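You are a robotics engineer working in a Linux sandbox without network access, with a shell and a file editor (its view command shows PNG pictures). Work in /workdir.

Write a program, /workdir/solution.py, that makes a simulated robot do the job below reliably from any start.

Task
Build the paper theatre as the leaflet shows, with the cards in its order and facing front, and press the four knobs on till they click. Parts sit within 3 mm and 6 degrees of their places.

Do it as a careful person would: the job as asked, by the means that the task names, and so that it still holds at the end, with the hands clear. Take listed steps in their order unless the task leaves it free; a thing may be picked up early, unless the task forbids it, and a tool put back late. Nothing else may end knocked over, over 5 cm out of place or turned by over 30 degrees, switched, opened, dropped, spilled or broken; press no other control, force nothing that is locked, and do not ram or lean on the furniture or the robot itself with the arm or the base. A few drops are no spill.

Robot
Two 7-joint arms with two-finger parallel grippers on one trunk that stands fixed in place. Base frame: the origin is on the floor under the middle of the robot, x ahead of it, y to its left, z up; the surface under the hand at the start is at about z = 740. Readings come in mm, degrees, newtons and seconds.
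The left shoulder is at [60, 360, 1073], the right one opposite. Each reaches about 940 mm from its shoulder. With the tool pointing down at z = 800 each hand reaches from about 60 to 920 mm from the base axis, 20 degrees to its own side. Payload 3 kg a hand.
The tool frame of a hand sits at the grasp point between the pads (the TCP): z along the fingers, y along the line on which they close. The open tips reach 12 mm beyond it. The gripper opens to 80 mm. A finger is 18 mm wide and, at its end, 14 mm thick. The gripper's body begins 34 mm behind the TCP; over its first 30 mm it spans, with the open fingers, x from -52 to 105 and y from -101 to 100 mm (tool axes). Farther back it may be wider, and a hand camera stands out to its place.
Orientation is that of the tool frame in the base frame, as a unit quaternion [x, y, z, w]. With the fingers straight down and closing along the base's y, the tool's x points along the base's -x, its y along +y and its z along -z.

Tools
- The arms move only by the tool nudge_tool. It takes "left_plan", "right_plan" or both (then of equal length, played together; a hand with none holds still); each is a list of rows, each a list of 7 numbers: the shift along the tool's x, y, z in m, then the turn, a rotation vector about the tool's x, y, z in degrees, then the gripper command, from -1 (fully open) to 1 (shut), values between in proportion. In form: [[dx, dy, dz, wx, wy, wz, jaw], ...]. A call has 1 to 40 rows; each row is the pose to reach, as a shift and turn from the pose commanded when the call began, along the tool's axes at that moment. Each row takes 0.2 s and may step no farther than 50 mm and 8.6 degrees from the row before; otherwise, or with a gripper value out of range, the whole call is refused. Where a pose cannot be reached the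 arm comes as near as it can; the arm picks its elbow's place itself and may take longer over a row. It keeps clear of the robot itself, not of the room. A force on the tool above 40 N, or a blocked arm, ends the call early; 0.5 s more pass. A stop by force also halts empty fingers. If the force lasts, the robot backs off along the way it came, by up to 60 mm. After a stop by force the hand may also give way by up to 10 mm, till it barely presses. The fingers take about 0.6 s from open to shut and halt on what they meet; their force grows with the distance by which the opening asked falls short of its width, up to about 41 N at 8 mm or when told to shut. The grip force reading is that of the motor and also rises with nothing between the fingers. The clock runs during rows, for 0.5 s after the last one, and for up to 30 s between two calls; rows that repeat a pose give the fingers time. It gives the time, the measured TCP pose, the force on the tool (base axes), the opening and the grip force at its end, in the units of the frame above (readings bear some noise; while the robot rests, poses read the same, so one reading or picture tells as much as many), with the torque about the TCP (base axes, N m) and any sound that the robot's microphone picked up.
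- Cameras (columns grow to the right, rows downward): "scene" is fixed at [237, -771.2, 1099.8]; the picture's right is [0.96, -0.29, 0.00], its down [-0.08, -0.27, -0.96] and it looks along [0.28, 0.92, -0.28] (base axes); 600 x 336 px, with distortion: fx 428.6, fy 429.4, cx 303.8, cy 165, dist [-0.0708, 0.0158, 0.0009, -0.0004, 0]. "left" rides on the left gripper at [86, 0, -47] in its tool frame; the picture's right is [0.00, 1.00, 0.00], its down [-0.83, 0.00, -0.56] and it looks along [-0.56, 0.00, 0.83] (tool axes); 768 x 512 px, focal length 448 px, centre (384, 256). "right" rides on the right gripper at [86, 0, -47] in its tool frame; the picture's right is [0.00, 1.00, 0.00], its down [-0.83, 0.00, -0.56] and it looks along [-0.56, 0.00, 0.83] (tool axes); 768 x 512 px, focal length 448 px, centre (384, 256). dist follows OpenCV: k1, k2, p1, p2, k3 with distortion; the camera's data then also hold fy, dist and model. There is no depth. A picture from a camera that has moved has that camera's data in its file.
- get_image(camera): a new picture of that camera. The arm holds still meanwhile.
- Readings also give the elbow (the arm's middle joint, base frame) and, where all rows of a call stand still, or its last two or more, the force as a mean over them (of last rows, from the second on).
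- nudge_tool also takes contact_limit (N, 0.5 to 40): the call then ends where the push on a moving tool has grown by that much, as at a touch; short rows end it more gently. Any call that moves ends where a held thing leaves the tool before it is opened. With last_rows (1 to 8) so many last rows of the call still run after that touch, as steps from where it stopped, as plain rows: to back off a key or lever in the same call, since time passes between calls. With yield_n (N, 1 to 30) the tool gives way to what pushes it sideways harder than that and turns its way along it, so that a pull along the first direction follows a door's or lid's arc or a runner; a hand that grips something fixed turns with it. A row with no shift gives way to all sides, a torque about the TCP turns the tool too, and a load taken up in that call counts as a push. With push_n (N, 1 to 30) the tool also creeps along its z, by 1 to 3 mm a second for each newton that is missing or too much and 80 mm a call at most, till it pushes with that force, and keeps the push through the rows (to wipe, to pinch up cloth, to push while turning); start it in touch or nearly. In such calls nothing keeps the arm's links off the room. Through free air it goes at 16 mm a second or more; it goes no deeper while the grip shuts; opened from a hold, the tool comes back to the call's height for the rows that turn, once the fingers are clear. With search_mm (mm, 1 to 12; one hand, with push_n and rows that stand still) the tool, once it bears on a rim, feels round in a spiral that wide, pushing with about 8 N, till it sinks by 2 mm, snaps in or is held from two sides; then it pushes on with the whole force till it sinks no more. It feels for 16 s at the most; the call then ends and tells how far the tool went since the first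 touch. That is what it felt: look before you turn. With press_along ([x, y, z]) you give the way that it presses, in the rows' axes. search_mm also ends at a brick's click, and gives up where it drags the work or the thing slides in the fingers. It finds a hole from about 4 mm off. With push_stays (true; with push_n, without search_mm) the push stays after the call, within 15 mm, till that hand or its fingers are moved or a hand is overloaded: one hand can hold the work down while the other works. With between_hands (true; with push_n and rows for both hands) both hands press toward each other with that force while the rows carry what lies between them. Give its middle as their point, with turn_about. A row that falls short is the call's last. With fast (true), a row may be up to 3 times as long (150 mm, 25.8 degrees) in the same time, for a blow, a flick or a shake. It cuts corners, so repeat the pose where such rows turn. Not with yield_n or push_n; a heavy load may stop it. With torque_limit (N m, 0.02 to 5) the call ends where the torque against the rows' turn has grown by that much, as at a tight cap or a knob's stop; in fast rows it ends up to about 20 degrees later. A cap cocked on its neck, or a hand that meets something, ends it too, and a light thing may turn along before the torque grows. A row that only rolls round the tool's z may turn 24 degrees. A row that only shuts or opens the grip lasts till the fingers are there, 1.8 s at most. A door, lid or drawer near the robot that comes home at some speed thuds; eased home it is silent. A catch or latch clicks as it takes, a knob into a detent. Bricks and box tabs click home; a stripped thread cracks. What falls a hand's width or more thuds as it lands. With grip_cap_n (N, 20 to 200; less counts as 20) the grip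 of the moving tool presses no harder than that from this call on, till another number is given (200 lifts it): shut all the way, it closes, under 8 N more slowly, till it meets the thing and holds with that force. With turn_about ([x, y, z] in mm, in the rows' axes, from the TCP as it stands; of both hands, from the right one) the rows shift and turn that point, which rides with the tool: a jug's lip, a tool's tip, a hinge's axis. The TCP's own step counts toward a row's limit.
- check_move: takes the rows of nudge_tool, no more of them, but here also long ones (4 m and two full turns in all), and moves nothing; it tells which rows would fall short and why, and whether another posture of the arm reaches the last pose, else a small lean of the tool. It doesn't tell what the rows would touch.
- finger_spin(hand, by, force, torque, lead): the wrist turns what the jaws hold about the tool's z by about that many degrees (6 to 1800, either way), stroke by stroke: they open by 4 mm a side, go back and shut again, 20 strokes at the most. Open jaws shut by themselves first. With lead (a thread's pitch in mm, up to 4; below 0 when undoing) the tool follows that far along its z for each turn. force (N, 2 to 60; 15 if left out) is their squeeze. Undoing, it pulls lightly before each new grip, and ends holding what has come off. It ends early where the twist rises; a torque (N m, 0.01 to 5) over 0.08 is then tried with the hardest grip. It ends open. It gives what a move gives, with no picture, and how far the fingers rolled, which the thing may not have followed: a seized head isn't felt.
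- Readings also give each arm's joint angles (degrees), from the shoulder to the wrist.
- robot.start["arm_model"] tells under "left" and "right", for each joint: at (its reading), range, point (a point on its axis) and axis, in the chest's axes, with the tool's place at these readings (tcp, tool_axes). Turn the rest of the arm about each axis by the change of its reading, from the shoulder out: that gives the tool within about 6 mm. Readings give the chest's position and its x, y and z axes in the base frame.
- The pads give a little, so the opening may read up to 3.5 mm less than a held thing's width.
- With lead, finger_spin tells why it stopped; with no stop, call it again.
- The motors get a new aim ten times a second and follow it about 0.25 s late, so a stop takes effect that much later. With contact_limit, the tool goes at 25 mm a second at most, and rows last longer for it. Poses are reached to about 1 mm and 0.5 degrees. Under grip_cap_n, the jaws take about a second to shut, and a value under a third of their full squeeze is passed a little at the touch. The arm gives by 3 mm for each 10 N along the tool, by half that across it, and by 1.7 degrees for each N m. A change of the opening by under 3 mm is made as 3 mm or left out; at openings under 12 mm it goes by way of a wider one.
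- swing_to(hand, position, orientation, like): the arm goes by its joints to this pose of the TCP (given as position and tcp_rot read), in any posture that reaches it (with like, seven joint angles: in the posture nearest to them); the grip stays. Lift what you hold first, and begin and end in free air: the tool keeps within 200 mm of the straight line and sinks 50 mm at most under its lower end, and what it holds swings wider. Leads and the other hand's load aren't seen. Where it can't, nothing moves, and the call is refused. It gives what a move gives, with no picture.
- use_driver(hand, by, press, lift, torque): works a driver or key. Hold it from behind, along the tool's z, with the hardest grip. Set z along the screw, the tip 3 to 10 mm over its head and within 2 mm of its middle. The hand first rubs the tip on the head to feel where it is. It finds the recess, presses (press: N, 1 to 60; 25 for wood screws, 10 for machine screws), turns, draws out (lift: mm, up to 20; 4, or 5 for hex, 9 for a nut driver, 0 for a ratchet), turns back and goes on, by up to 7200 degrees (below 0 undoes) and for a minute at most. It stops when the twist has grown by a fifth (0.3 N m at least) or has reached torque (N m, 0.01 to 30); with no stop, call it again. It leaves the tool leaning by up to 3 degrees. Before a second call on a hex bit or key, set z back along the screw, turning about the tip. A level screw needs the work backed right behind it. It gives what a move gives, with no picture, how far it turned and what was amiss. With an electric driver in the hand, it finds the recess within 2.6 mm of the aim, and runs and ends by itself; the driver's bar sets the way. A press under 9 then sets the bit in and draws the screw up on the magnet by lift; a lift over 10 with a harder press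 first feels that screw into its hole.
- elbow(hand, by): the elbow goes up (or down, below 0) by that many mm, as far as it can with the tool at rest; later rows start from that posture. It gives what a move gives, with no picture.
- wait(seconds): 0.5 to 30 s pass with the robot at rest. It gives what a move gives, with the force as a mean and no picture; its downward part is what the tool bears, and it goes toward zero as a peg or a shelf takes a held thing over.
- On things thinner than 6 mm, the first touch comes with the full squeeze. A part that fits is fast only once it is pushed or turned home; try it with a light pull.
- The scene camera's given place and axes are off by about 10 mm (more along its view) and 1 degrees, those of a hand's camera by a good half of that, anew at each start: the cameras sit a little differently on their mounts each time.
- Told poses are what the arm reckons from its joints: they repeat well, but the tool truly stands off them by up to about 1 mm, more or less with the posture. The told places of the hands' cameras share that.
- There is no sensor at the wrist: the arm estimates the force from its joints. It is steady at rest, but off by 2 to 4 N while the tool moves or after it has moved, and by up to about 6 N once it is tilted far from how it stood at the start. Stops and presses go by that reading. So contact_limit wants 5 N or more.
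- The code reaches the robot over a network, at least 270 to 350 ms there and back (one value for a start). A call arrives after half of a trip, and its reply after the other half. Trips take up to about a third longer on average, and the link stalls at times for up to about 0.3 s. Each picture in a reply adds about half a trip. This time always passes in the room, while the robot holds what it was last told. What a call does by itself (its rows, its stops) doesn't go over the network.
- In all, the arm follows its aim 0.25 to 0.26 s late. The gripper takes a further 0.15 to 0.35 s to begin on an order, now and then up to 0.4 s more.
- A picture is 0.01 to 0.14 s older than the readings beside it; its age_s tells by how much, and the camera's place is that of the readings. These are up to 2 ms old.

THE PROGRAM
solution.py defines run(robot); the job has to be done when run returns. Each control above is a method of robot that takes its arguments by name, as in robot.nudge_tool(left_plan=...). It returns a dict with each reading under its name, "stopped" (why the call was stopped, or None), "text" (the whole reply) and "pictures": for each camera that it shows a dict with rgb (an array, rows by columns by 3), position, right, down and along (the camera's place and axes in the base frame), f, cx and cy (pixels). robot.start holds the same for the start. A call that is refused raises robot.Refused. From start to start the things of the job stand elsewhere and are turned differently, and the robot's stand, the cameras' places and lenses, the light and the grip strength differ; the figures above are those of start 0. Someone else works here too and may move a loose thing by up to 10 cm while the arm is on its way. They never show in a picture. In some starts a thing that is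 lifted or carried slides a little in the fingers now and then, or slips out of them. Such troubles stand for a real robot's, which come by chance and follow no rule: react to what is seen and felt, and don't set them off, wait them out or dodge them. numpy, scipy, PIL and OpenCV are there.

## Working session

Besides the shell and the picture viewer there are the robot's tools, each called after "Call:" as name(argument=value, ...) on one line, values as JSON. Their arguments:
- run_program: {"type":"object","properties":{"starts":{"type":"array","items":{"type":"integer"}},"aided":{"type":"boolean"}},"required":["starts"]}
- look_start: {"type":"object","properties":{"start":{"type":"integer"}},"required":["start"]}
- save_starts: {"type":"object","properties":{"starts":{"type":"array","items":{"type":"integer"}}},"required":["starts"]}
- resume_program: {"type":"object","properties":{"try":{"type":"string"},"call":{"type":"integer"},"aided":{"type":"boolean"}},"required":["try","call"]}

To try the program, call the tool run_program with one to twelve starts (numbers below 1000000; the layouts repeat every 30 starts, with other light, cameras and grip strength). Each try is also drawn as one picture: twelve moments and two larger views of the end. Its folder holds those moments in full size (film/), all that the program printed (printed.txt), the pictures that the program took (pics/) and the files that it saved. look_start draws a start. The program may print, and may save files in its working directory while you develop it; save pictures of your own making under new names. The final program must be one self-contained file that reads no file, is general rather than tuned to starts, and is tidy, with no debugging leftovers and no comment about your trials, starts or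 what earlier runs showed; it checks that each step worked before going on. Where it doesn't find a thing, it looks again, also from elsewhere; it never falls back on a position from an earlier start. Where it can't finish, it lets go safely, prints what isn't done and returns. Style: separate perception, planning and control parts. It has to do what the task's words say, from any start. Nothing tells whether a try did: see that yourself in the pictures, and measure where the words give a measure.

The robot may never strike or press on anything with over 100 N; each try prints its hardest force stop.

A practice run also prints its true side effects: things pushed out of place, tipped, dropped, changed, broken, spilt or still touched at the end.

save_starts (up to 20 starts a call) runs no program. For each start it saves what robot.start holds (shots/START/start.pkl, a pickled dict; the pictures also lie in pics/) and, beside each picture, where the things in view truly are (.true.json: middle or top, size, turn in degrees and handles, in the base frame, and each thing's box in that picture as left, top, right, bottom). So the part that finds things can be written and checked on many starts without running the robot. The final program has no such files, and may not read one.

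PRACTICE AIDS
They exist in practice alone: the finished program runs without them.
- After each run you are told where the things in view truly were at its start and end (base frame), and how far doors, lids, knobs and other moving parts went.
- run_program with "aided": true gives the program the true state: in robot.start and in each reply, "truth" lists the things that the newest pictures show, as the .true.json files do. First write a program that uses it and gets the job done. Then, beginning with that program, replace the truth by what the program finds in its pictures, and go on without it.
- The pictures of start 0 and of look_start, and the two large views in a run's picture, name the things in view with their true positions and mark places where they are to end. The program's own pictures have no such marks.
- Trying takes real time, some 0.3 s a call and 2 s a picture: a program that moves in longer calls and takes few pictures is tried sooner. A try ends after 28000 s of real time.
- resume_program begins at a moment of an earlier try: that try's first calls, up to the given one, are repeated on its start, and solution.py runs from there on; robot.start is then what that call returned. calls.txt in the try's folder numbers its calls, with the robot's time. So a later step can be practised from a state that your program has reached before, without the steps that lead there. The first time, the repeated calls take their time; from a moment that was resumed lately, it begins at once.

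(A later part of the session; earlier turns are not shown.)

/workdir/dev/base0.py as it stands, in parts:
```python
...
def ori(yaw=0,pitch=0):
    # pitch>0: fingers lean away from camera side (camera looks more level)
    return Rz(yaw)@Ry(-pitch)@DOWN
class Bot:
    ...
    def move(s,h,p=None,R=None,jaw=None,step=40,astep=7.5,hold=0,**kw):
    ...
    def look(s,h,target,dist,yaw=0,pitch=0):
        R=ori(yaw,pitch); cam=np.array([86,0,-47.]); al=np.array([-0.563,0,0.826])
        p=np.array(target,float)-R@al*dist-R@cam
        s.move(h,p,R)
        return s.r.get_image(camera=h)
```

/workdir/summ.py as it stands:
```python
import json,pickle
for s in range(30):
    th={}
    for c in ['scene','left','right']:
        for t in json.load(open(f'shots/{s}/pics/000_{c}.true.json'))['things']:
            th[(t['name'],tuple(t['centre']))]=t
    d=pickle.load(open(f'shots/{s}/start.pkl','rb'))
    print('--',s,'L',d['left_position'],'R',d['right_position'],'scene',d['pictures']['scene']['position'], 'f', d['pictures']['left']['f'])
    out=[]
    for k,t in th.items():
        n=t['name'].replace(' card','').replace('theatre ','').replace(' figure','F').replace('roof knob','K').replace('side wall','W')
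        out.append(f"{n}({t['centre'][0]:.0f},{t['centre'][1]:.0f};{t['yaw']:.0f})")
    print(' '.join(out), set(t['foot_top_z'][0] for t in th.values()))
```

View /workdir/pics/a.jpg

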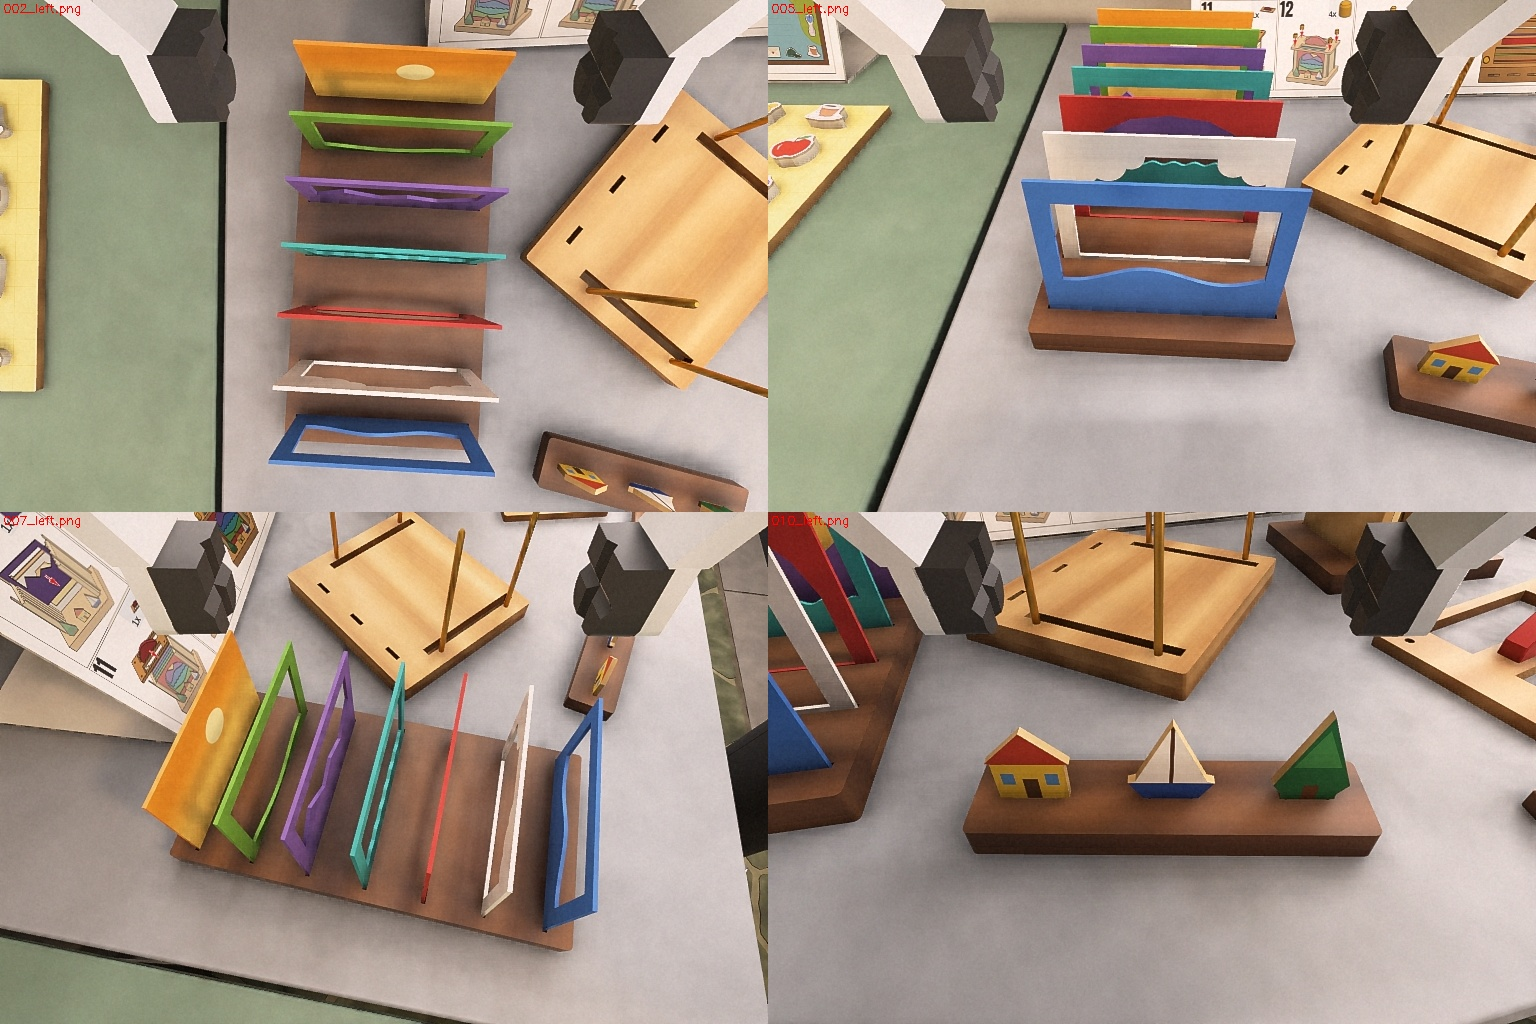

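View /workdir/pics/b.jpg

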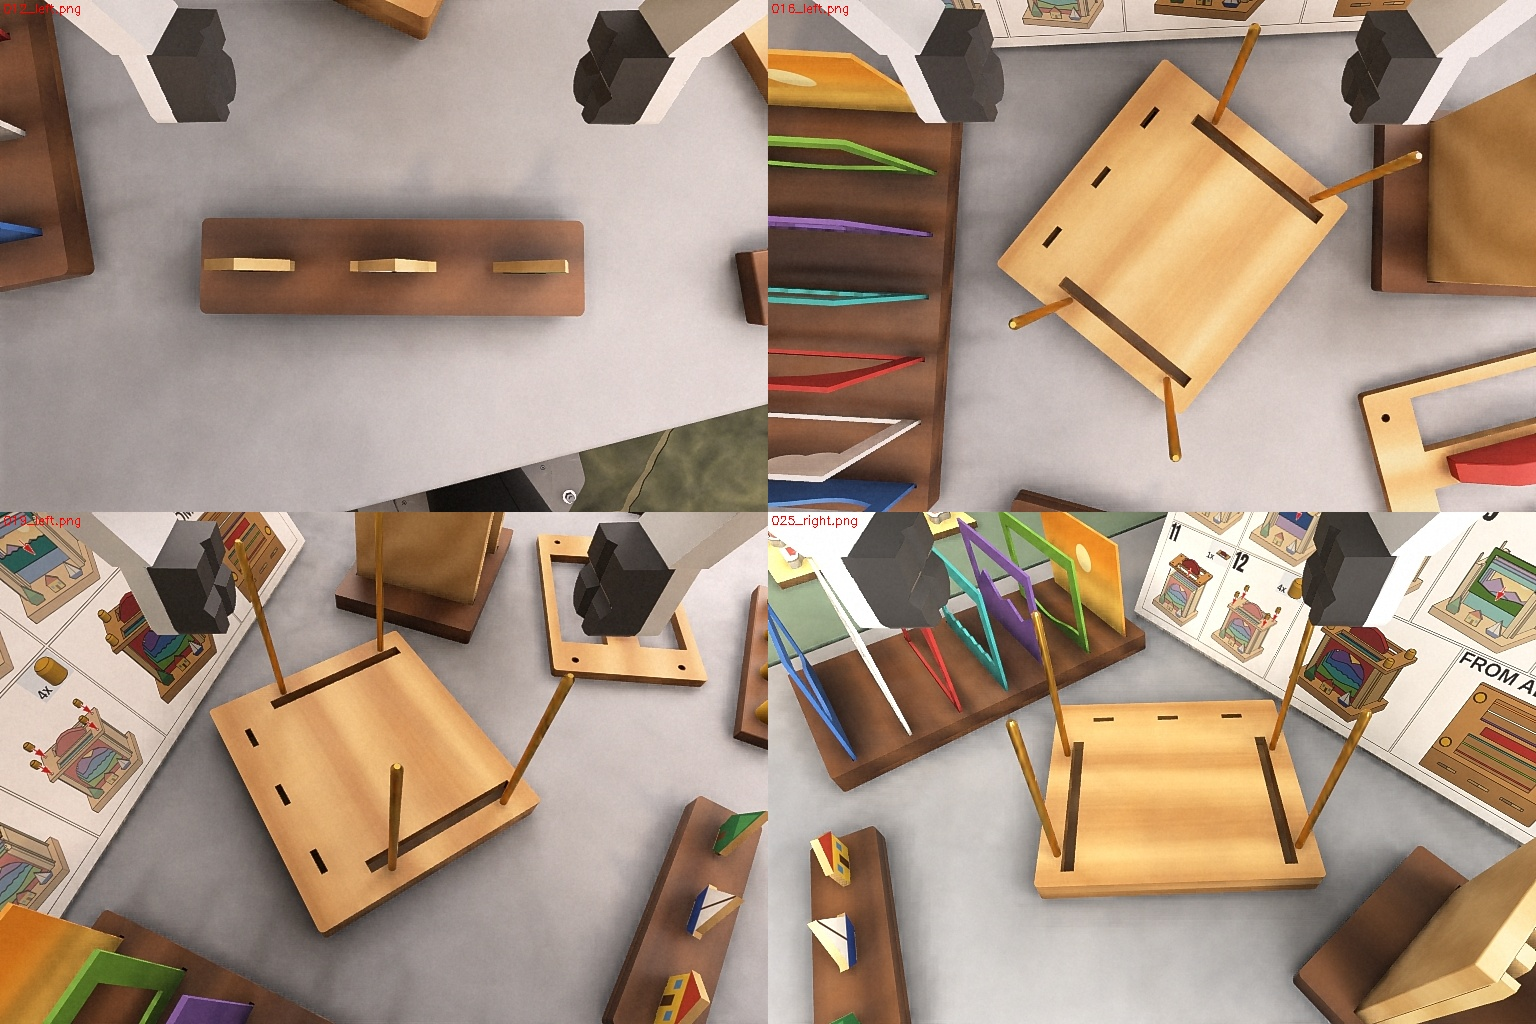

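View /workdir/pics/c.jpg

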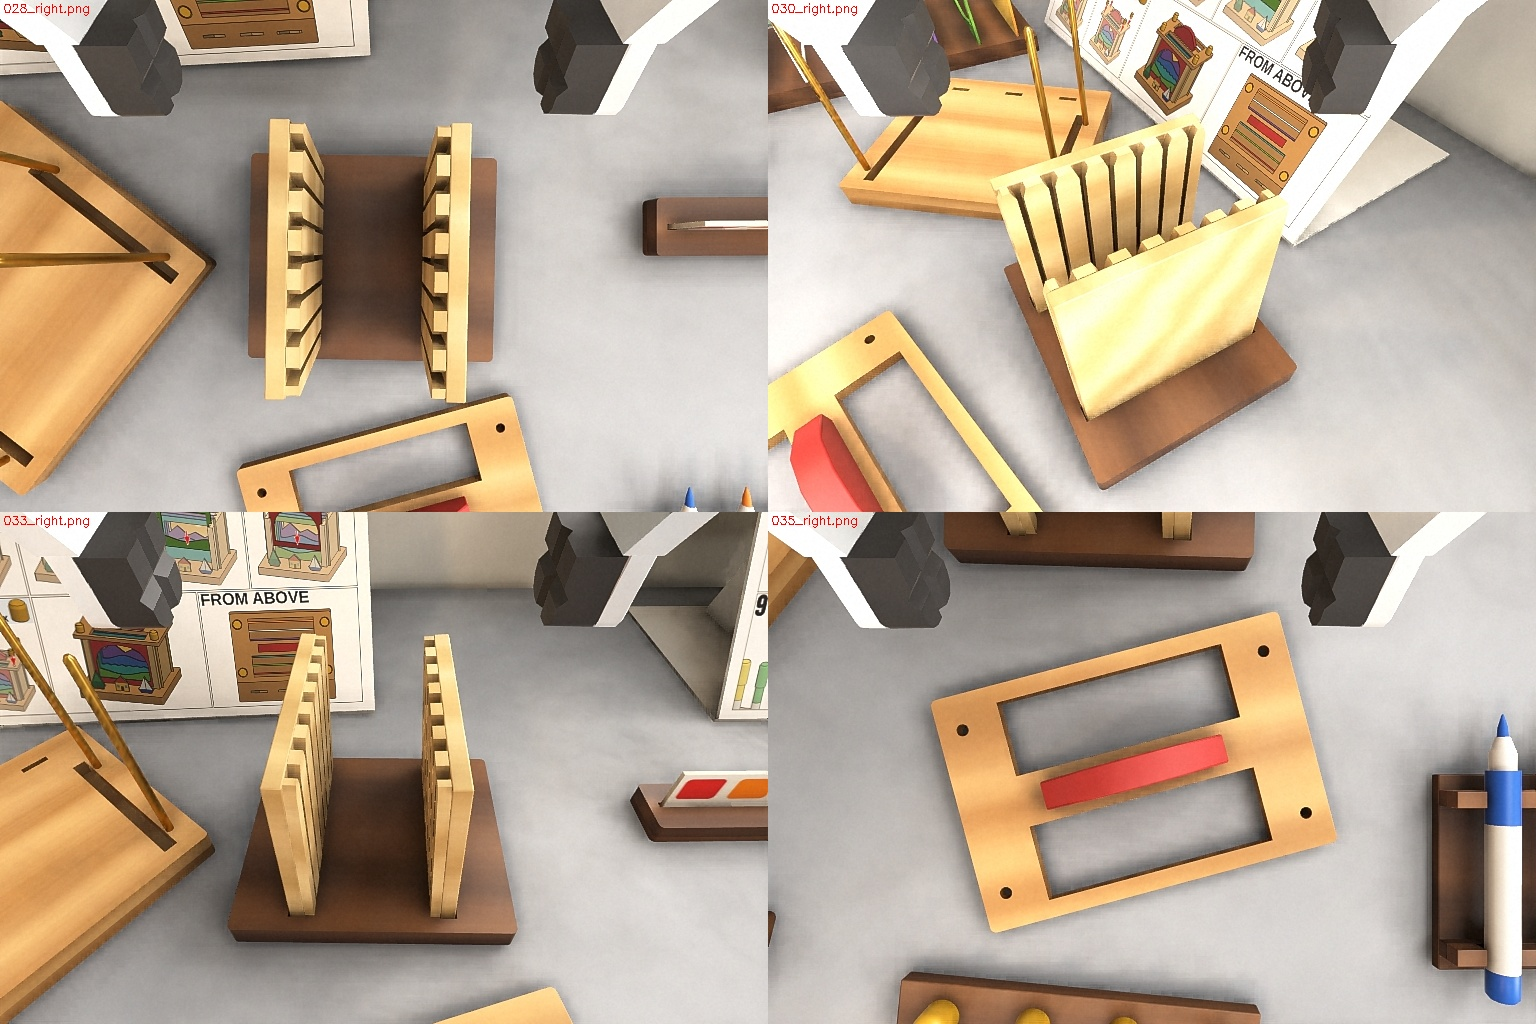

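View /workdir/pics/d.jpg

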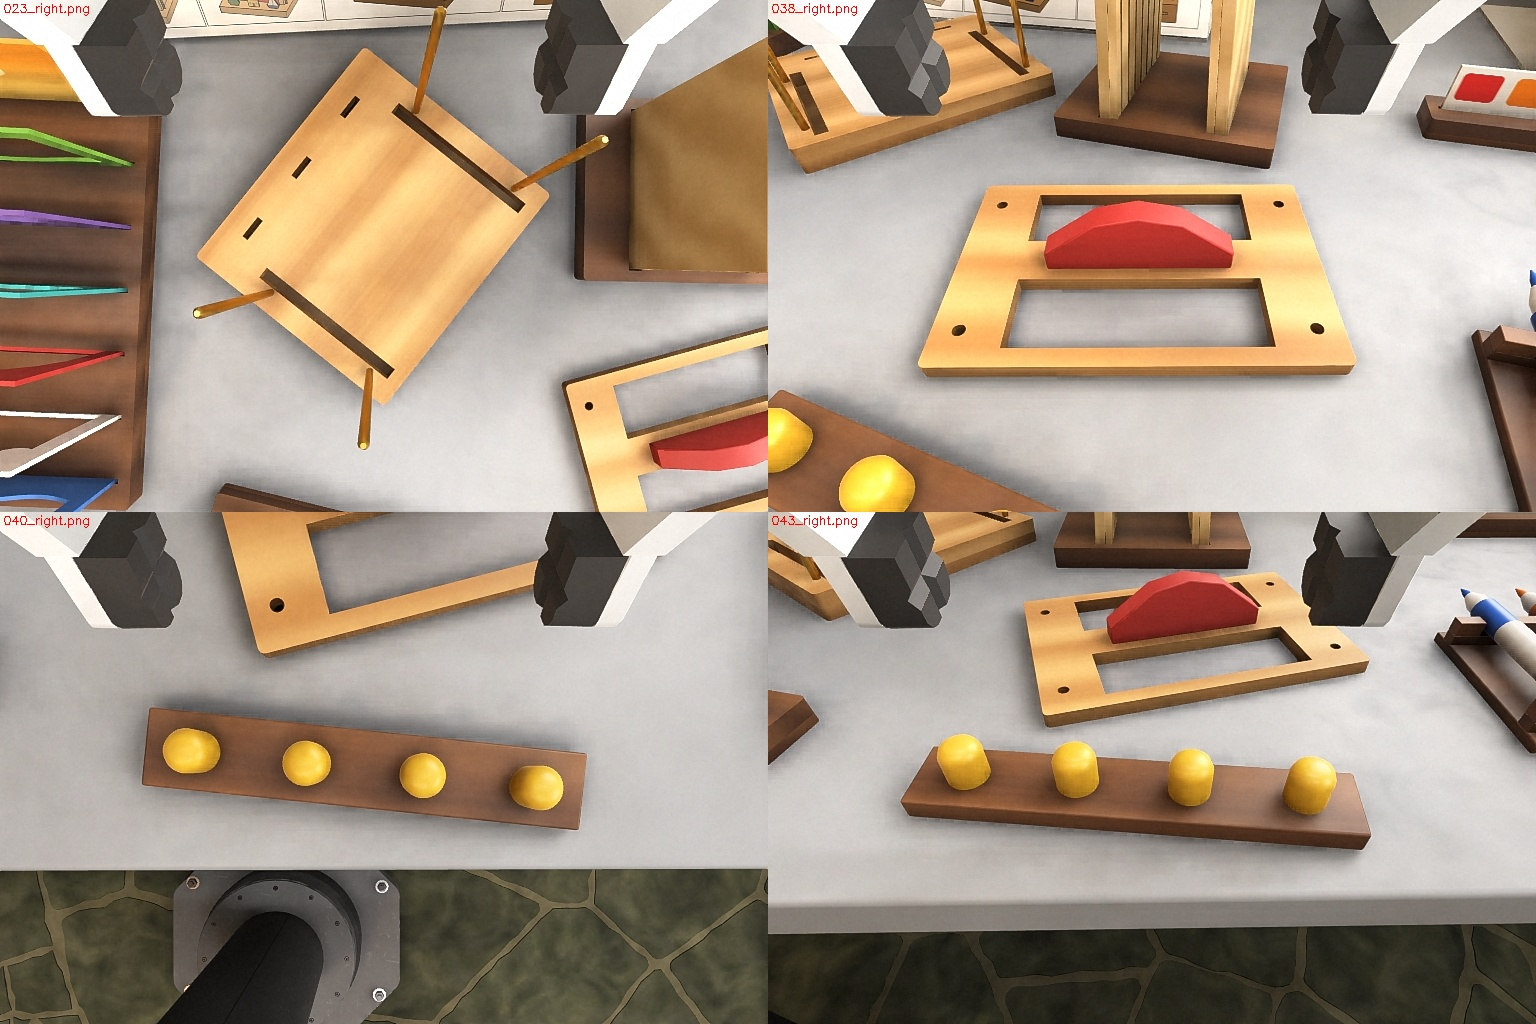

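```bash
cd /workdir; cat > dev/m2.py <<'E'
import pickle,cv2,numpy as np,sys
for cam in ['right','left']:
    ims=[]
    for s in range(30):
        d=pickle.load(open(f'shots/{s}/start.pkl','rb'))
        im=cv2.rotate(d['pictures'][cam]['rgb'][:,:,::-1].copy(),cv2.ROTATE_180)
        im=cv2.resize(im,(330,220),interpolation=cv2.INTER_AREA)
        cv2.putText(im,str(s),(150,15),0,0.6,(0,0,255),2)
        ims.append(im)
    cv2.imwrite(f'pics/all_{cam}.jpg',np.vstack([np.hstack(ims[i*5:i*5+5]) for i in range(6)]))
E
python3 dev/m2.py
```

```text
(no output)
```

View /workdir/pics/all_right.jpg

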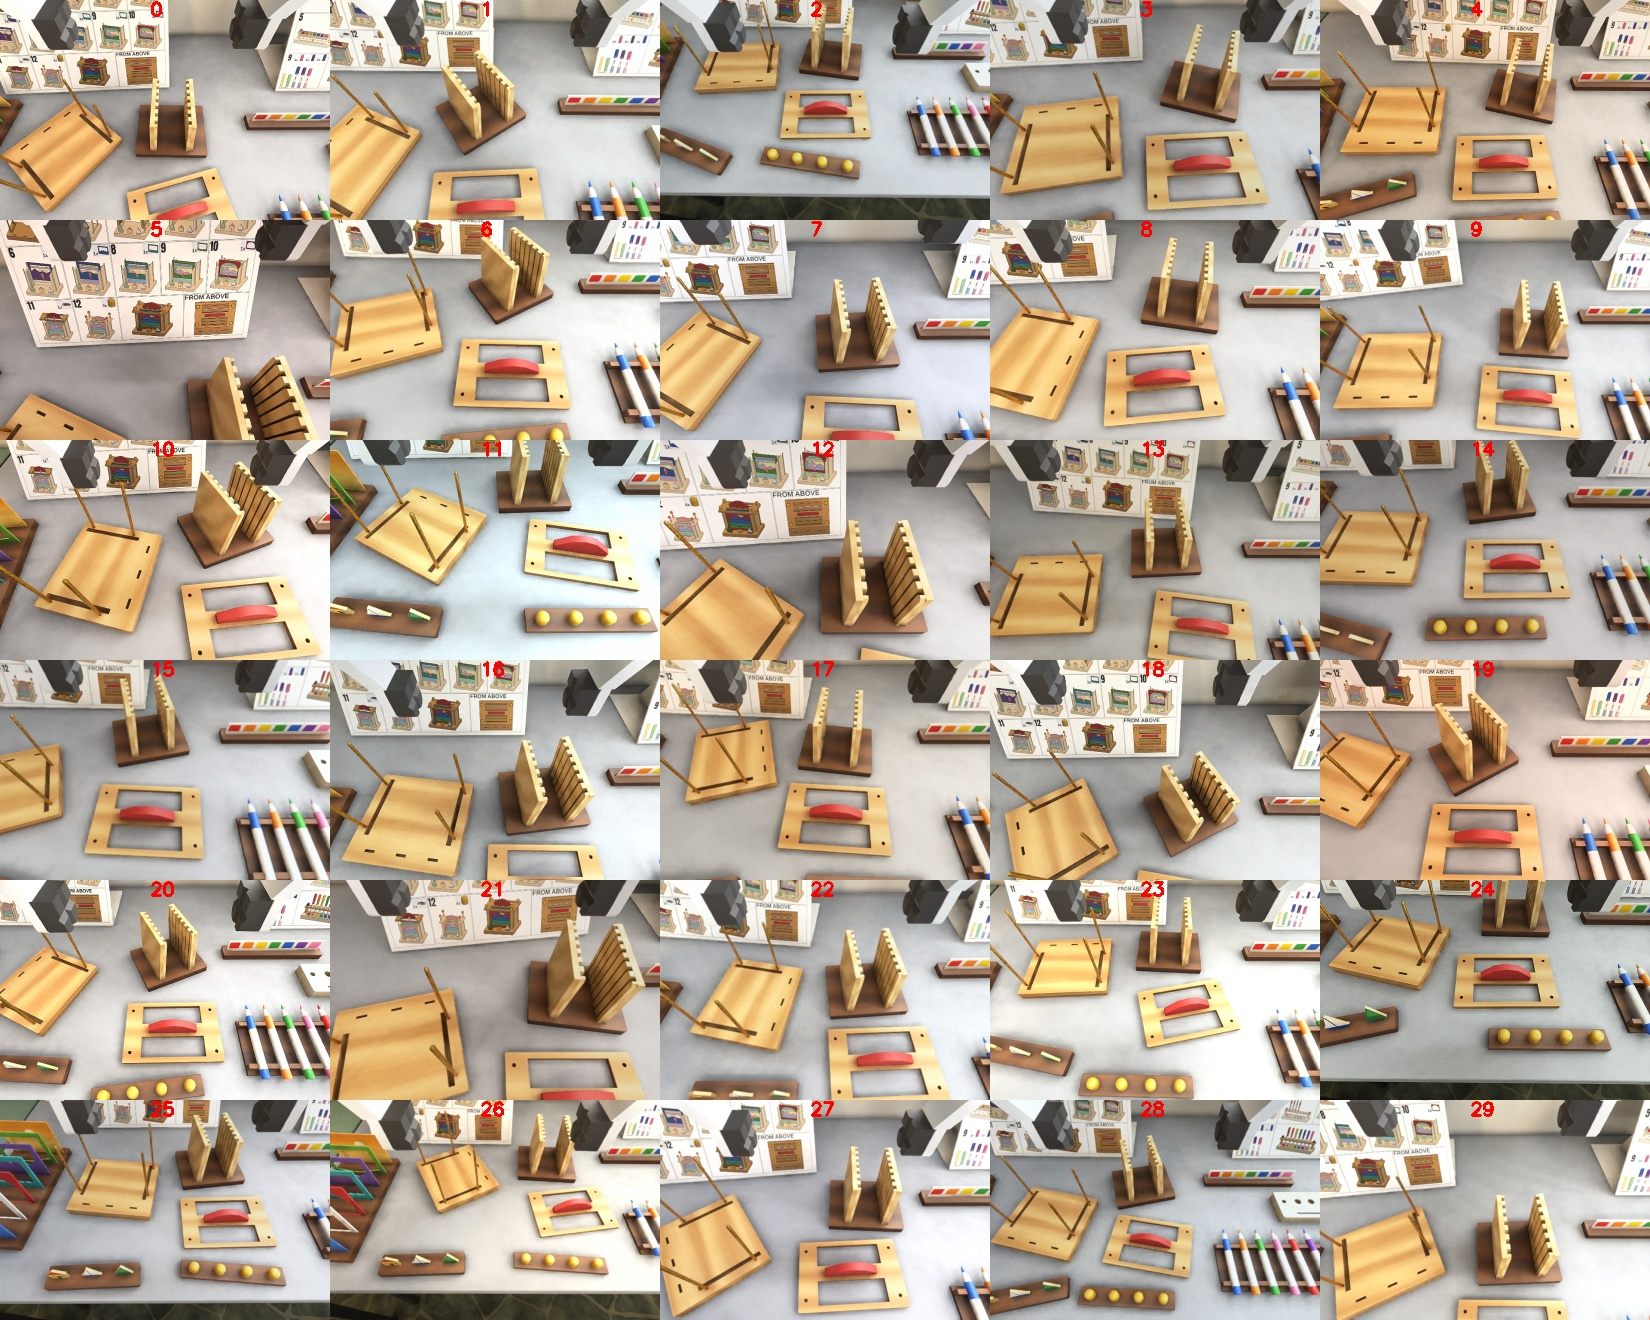

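View /workdir/pics/all_left.jpg

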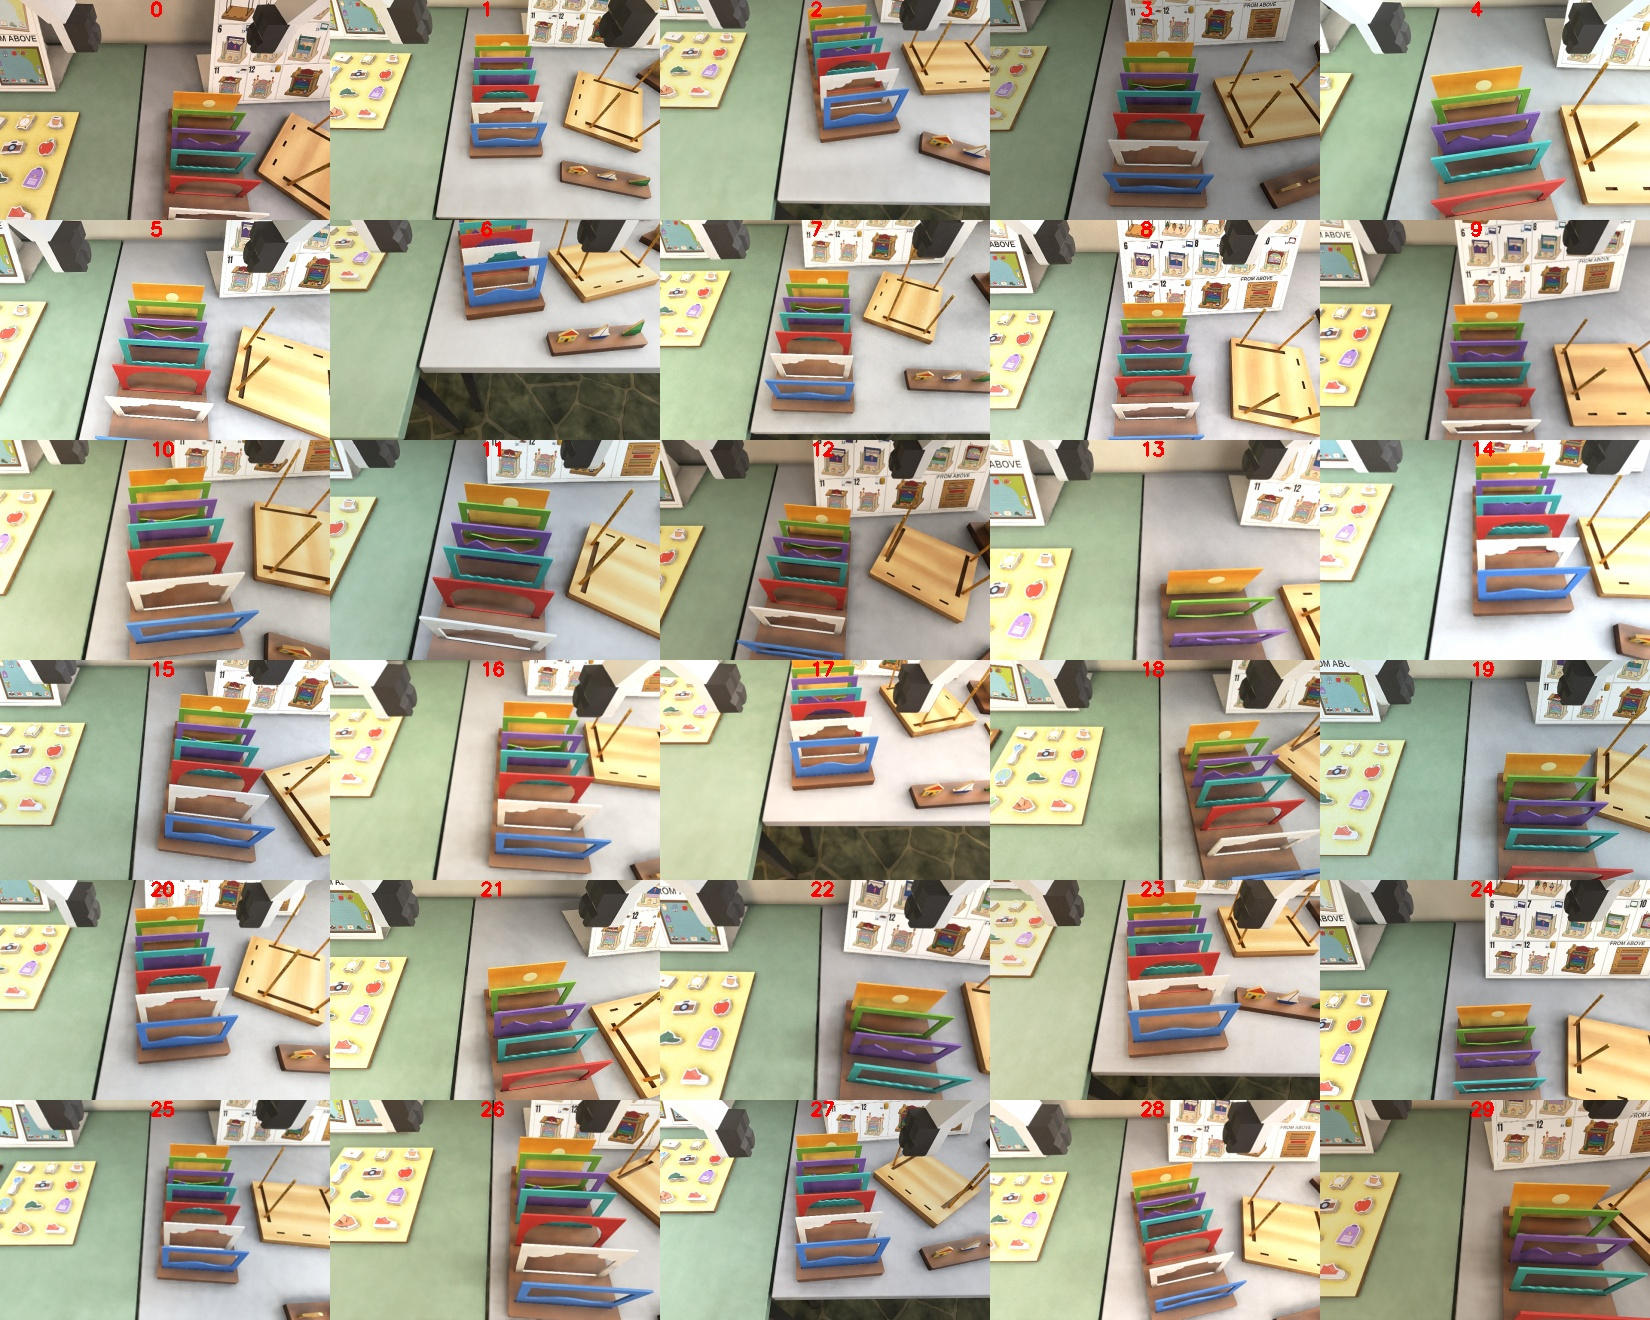

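```bash
cd /workdir
cat > dev/meas.py <<'E'
import numpy as np, cv2, json, glob
from scipy.spatial.transform import Rotation as Rot
from scipy.optimize import least_squares
from scipy.ndimage import map_coordinates
def T(p=(0,0,0),r=(0,0,0)):
    M=np.eye(4); M[:3,:3]=Rot.from_rotvec(np.array(r,float),degrees=True).as_matrix(); M[:3,3]=p; return M
def ap(M,P): return np.asarray(P,float)@M[:3,:3].T+M[:3,3]
class V:
    def __init__(s,f):
        s.name=f; j=json.load(open(f[:-4]+'.json')); s.bgr=cv2.imread(f); s.cam='left' if 'left' in f else 'right'
        R=np.array([j['right'],j['down'],j['along']]).T; u,_,v=np.linalg.svd(R)
        s.T=np.eye(4); s.T[:3,:3]=u@v; s.T[:3,3]=j['position']; s.f=j['f']; s.c=np.array([j['cx']-.5,j['cy']-.5])
        s.img=cv2.GaussianBlur(s.bgr.astype(np.float32),(0,0),0.6); s.X=np.eye(4); s.fs=1; s.k=0
    def pose(s): return s.T@s.X
    def proj(s,P):
        Q=ap(np.linalg.inv(s.pose()),P); x=Q[...,:2]/Q[...,2:]
        x=x*(1+s.k*np.minimum((x**2).sum(-1,keepdims=True),2))
        return x*s.f*s.fs+s.c
    def ray(s,uv):
        d=np.append((np.array(uv,float)-s.c)/s.f/s.fs,1); M=s.pose(); return M[:3,3],M[:3,:3]@d
    def rect(s,M,xr,yr,res):
        xs=np.arange(xr[0],xr[1],1/res); ys=np.arange(yr[1],yr[0],-1/res)
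        X,Y=np.meshgrid(xs,ys); uv=s.proj(ap(M,np.stack([X,Y,0*X],-1))).astype(np.float32)
        im=cv2.remap(s.bgr,uv[...,0],uv[...,1],cv2.INTER_CUBIC)
        return im
def grid(im,xr,yr,res,step=10):
    im=im.copy()
    for x in range(int(np.ceil(xr[0]/step))*step,int(xr[1]),step):
        u=int(round((x-xr[0])*res)); im[::4,u]=(255,0,0); cv2.putText(im,str(x),(u+1,10),0,0.35,(0,0,255),1)
    for y in range(int(np.floor(yr[0]/step)+1)*step,int(yr[1]),step):
        v=int(round((yr[1]-y)*res)); im[v,::4]=(255,0,0); cv2.putText(im,str(y),(1,v-2),0,0.35,(0,0,255),1)
    return im
def find(v,uv,n,R):
    t=np.stack([-n[:,1],n[:,0]],1); s=np.arange(-R-1,R+1.01,0.25)
    prof=0
    for k in (-1.5,0,1.5):
        q=(uv[:,None]+s[None,:,None]*n[:,None]+k*t[:,None]).astype(np.float32)
        prof=prof+cv2.remap(v.img,q[...,0],q[...,1],cv2.INTER_CUBIC)/3
    g=np.linalg.norm(prof[:,4:]-prof[:,:-4],axis=2); ss=s[2:-2]
    pk=(g[:,1:-1]>=g[:,:-2])&(g[:,1:-1]>g[:,2:])
    sc=np.where(pk,g[:,1:-1]*np.exp(-0.5*(ss[1:-1]/(0.6*R))**2),0)
    i=sc.argmax(1)+1; r=np.arange(len(i))
    a,b,c=g[r,i-1],g[r,i],g[r,i+1]
    off=ss[i]+0.25*0.5*(a-c)/np.minimum(a-2*b+c,-1e-6)
    return off,np.where(sc.max(1)>0,b,0)
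def hidden(o,P,boxes,eps=0.15):
    h=np.zeros(len(P),bool); d=P-o
    for lo,hi in boxes:
        with np.errstate(all='ignore'):
            a=(np.array(lo)+eps-o)/d; b=(np.array(hi)-eps-o)/d
        t0=np.minimum(a,b).max(1); t1=np.maximum(a,b).min(1)
        h|=(t0<t1)&(t0<1)&(t1>0)
    return h
def loop(P): return [(P[i],P[(i+1)%len(P)]) for i in range(len(P))]
def rect(x0,x1,y0,y1,z): return loop([(x0,y0,z),(x1,y0,z),(x1,y1,z),(x0,y1,z)])
def fit(views,model,p0,fixed=(),Rs=(8,5,3,2,2),ns=10,prior={},verbose=True):
    """model(p,view)->list of (M, edges, boxes, cyls)"""
    p=dict(p0); keys=[k for k in p if k not in fixed]
    ts=np.linspace(0.1,0.9,ns)
    def setcam(p,v):
        c=v.cam[0]; v.X=T([p.get(c+k,0) for k in ('tx','ty','tz')],[p.get(c+k,0) for k in ('rx','ry','rz')]); v.fs=p.get(c+'f',1); v.k=p.get(c+'k',0)
    def pts(p,v,vis=False):
        setcam(p,v); PP=[];DD=[];out=model(p,v)
        for M,E,B,C in out:
            o=ap(np.linalg.inv(M),v.pose()[:3,3]); E=list(E)
            for (x,y,r,z0,z1) in C:
                d=np.array([x,y])-o[:2]; L=np.linalg.norm(d); d/=L; n=np.array([-d[1],d[0]]); sn=min(r/L,1)
                for sg in(-1,1):
                    q=np.array([x,y])+r*(sg*n*np.sqrt(1-sn*sn)-d*sn); E.append(((*q,z0),(*q,z1)))
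            if not E: continue
            E=np.array(E,float); P=(E[:,None,0]+ts[None,:,None]*(E[:,1]-E[:,0])[:,None]).reshape(-1,3)
            D=np.repeat(E[:,1]-E[:,0],ns,0); PP.append(ap(M,P)); DD.append(D@M[:3,:3].T)
        P=np.vstack(PP); D=np.vstack(DD)
        if not vis: return v.proj(P)
        h=np.zeros(len(P),bool)
        for M,E,B,C in out:
            Mi=np.linalg.inv(M); h|=hidden(ap(Mi,v.pose()[:3,3]),ap(Mi,P),B)
        uv=v.proj(P); t=v.proj(P+1e-3*D)-uv; t/=np.linalg.norm(t,axis=1,keepdims=True)+1e-12
        ok=~h&(uv[:,0]>6)&(uv[:,0]<762)&(uv[:,1]>6)&(uv[:,1]<506)&~((uv[:,1]>378)&(abs(uv[:,0]-384)>135))&(ap(np.linalg.inv(v.pose()),P)[:,2]>10)
        return uv,np.stack([-t[:,1],t[:,0]],1),ok
    for R in Rs:
        obs=[]
        for v in views:
            uv,n,ok=pts(p,v,True); idx=np.where(ok)[0]
            if len(idx)==0: obs.append((idx,uv[idx],n[idx])); continue
            off,g=find(v,uv[idx],n[idx],R); k=g>8
            obs.append((idx[k],(uv[idx]+off[:,None]*n[idx])[k],n[idx][k]))
        def res(x):
            q=dict(p); q.update(zip(keys,x))
            return np.concatenate([((pts(q,v)[i]-u)*n).sum(1) for v,(i,u,n) in zip(views,obs)]+[np.array([(q[k]-p0[k])/prior.get(k,50)*0.3 for k in keys])])
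        r=least_squares(res,[p[k] for k in keys],loss='cauchy',f_scale=max(0.3,R/6),max_nfev=15,x_scale='jac',diff_step=None)
        p.update(zip(keys,r.x))
    if verbose:
        print('n',len(r.fun),'med',np.median(abs(r.fun)).round(3)); print({k:round(float(x),4 if k[1:] in('f','k') else 2) for k,x in p.items() if k in keys})
    for v,(i,u,n) in zip(views,obs):
        uv,_,ok=pts(p,v,True); v.dbg=(uv[ok],u); v.res=((uv[i]-u)*n).sum(1)
    return p
def draw(v,sc=2):
    im=cv2.resize(v.bgr,None,fx=sc,fy=sc,interpolation=cv2.INTER_CUBIC)
    for q in v.dbg[0]: cv2.circle(im,tuple(np.round((q+.5)*sc-.5).astype(int)),1,(255,0,0),-1)
    return im
E
cat > dev/t1.py <<'E'
from meas import *
d='/workdir/runs/005_start0/pics/'
ims=[]
for f in ['016_left','023_right']:
    v=V(d+f+'.png'); a=((-100,100),(-95,95),4); ims.append(grid(v.rect(T([614,28,755],[0,0,141]),*a),*a))
cv2.imwrite('/workdir/pics/a.jpg',np.hstack(ims))
E
cd dev; python3 t1.py
```

```text
(no output)
```

View /workdir/pics/a.jpg

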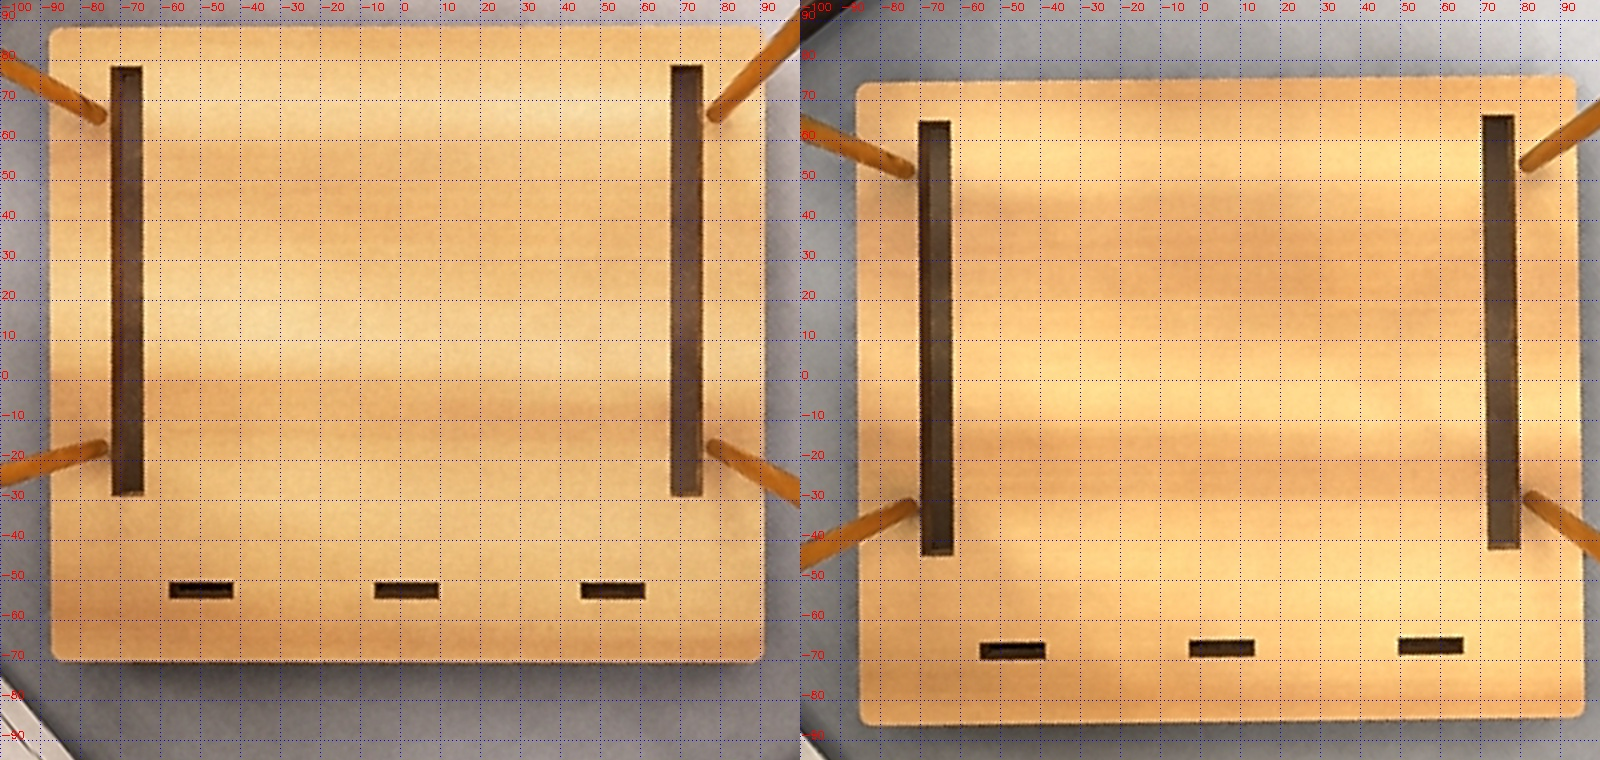

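```bash
cd /workdir; cat dev/base0.py > solution.py; cat >> solution.py <<'E'
def jaw(w): return 1-w/40
def run(robot):
    b=Bot(robot)
    def pic(h): return robot.get_image(camera=h)
    def go(h,p,R=None,j=None):
        b.move(h,p,R,j); b.move(h,p,R)
    b.move('right',[450,-400,1080])
    for yaw,pitch,d in [(0,-30,300),(-30,15,300),(-100,0,280),(-160,-10,280),(50,-5,280)]:
        b.look('left',[593,35,770],d,yaw,pitch)
    b.move('left',[450,420,1080],ori(0,0))
    for yaw,pitch,d in [(0,-25,300),(30,15,300),(100,0,280),(160,-10,280),(-50,-5,280)]:
        b.look('right',[593,35,770],d,yaw,pitch)
    b.move('right',[480,-100,1050],ori(0,0))
    for w in (40,20,0):
        b.move('right',jaw=jaw(w),hold=4); pic('right')
    b.look('left',[480,-100,1080],330,-90,56)
    b.move('right',[480,-100,1050],ori(90,0),jaw(20)); pic('left')
    b.move('right',[480,-100,1050],ori(-70,0),jaw(20)); pic('left')
    b.look('left',[480,-100,1010],250,-90,56)
    def show(p,yaw,w,lift,yaws):
        p=np.array(p,float)
        b.move('right',[p[0],p[1],1000],ori(yaw),jaw(w))
        go('right',p+[0,0,50],ori(yaw)); pic('right')
        go('right',p,ori(yaw)); pic('right')
        b.move('right',jaw=1,hold=5); pic('right')
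        b.move('right',p+[0,0,lift],ori(yaw),step=10); pic('right')
        b.move('right',[p[0],p[1],1000],ori(yaw))
        for y,pt in yaws:
            b.move('right',[480,-100,1050],ori(y,pt)); pic('left')
        pic('right')
        b.move('right',[p[0],p[1],1000],ori(yaw))
        go('right',p+[0,0,lift],ori(yaw))
        b.move('right',p+[0,0,1],ori(yaw),step=3,contact_limit=6); print(b.last['text'][-300:])
        b.move('right',jaw=jaw(w),hold=5)
        b.move('right',[p[0],p[1],1000],ori(yaw))
    show([383,8,785],76,24,25,[(0,0),(60,0)])
    show([636,-228,845],-1,36,25,[(0,0),(90,0),(180,0),(90,-30)])
    show([343,-155,762],90,36,25,[(0,0),(90,50)])
    show([469,-206,768],105,36,25,[(0,0),(90,50)])
E
```

```text
(no output)
```

Call:
run_program(starts=[0], aided=true)

```text
start 0: the program crashed; ended at 68 s after 58 calls; force stops 0; side effects: none; picture: runs/006_start0/film.png
truly, at the start (base frame, mm): theatre stage middle [593.0, 35.0, 809.0], turned 140.0 degrees; side wall middle [638.0, -155.0, 801.0], turned -91.0 degrees; side wall middle [636.0, -225.0, 801.0], turned 89.0 degrees; sky card middle [699.0, 252.0, 795.0], turned -93.0 degrees; cloud card middle [493.0, 262.0, 795.0], turned -93.0 degrees; mountain card middle [617.0, 256.0, 795.0], turned -93.0 degrees; hill card middle [450.0, 265.0, 795.0], turned -93.0 degrees; lake card middle [576.0, 258.0, 795.0], turned -93.0 degrees; meadow card middle [657.0, 254.0, 795.0], turned -93.0 degrees; curtain card middle [535.0, 260.0, 795.0], turned -93.0 degrees; theatre roof middle [469.0, -206.0, 760.0], turned -75.0 degrees; tree figure middle [383.0, 8.0, 771.0], turned -104.0 degrees; house figure middle [411.0, 114.0, 767.0], turned -104.0 degrees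; boat figure middle [397.0, 61.0, 769.0], turned -104.0 degrees; roof knob middle [348.0, -110.0, 759.0], turned -96.0 degrees; roof knob middle [343.0, -155.0, 759.0], turned -96.0 degrees
truly, at the end (base frame, mm): theatre stage middle [593.0, 35.0, 809.0], turned 140.0 degrees; side wall middle [638.0, -155.0, 801.0], turned -91.0 degrees; side wall middle [636.0, -225.0, 801.0], turned 89.0 degrees; sky card middle [699.0, 252.0, 795.0], turned -93.0 degrees; cloud card middle [493.0, 262.0, 795.0], turned -93.0 degrees; mountain card middle [617.0, 256.0, 795.0], turned -93.0 degrees; hill card middle [450.0, 265.0, 795.0], turned -93.0 degrees; lake card middle [576.0, 258.0, 795.0], turned -93.0 degrees; meadow card middle [657.0, 254.0, 795.0], turned -93.0 degrees; curtain card middle [535.0, 260.0, 795.0], turned -93.0 degrees; theatre roof middle [469.0, -206.0, 760.0], turned -75.0 degrees; tree figure middle [383.0, 8.0, 771.0], turned -104.0 degrees; house figure middle [411.0, 114.0, 767.0], turned -104.0 degrees; boat figure middle [397.0, 61.0, 769.0], turned -104.0 degrees; roof knob middle [348.0, -110.0, 759.0], turned -96.0 degrees; roof knob middle [343.0, -155.0, 759.0], turned -96.0 degrees
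0.  0.1 0. ] ang [0. 0. 0.] F [-0.4, 1.6, -1.2] T [-0.16, 0.0, 0.03] w 0.0 32.0 q [18.1, 8.6, 5.5, 112.8, 5.4, 72.6, 22.0] stop None t 56.8 []
right move [383.   8. 810.] err [ 160.8 -139.1  212.4] ang [-10.17  12.82 -76.22] F [-0.3, 1.5, -1.1] T [-0.15, -0.02, 0.03] w 0.0 32.4 q [18.1, 8.6, 5.5, 112.8, 5.4, 72.6, 22.0] stop None t 58.4 []
right move [ 383.    8. 1000.] err [ 160.8 -139.    22.4] ang [-10.17  12.82 -76.22] F [-0.4, 1.6, -1.1] T [-0.15, -0.02, 0.04] w 0.0 31.8 q [18.1, 8.6, 5.5, 112.8, 5.4, 72.6, 22.0] stop None t 60.0 []
right move [ 480. -100. 1050.] err [ 63.8 -31.1 -27.6] ang [-0.11 15.17 -0.69] F [-0.3, 1.6, -1.1] T [-0.16, -0.01, 0.03] w 0.0 31.7 q [18.1, 8.6, 5.5, 112.8, 5.4, 72.6, 22.0] stop None t 61.0 []
right move [ 480. -100. 1050.] err [ 63.8 -31.  -27.6] ang [ -8.06  13.71 -60.32] F [-0.3, 1.7, -1.2] T [-0.17, -0.01, 0.01] w 0.0 32.0 q [18.1, 8.6, 5.5, 112.8, 5.4, 72.6, 22.0] stop None t 62.6 []
right move [ 383.    8. 1000.] err [ 160.8 -139.1   22.4] ang [-10.17  12.82 -76.22] F [-0.3, 1.6, -1.2] T [-0.17, -0.01, 0.01] w 0.0 31.6 q [18.1, 8.6, 5.5, 112.8, 5.4, 72.6, 22.0] stop None t 64.9 []
right move [383.   8. 810.] err [ 160.8 -139.1  212.4] ang [-10.17  12.82 -76.22] F [-0.4, 1.6, -1.2] T [-0.16, -0.02, 0.02] w 0.0 31.6 q [18.1, 8.6, 5.5, 112.8, 5.4, 72.6, 22.0] stop None t 66.0 []
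right move [383.   8. 810.] err [ 160.8 -139.   212.4] ang [-10.17  12.82 -76.22] F [-0.4, 1.6, -1.2] T [-0.17, -0.02, 0.02] w 0.0 32.0 q [18.1, 8.6, 5.5, 112.8, 5.4, 72.6, 22.0] stop None t 67.1 []
Traceback (most recent call last):
  File "solution.py", line 68, in run
    show([383,8,785],76,24,25,[(0,0),(60,0)])
    ~~~~^^^^^^^^^^^^^^^^^^^^^^^^^^^^^^^^^^^^^
  File "solution.py", line 65, in show
    b.move('right',p+[0,0,1],ori(yaw),step=3,contact_limit=6); print(b.last['text'][-300:])
    ~~~~~~^^^^^^^^^^^^^^^^^^^^^^^^^^^^^^^^^^^^^^^^^^^^^^^^^^^
  File "solution.py", line 24, in move
    s.last=s.r.nudge_tool(**{h+'_plan':rows},**kw)
           ~~~~~~~~~~~~~~^^^^^^^^^^^^^^^^^^^^^^^^^
Refused: the rows must be a list of 1 to 40 entries
```

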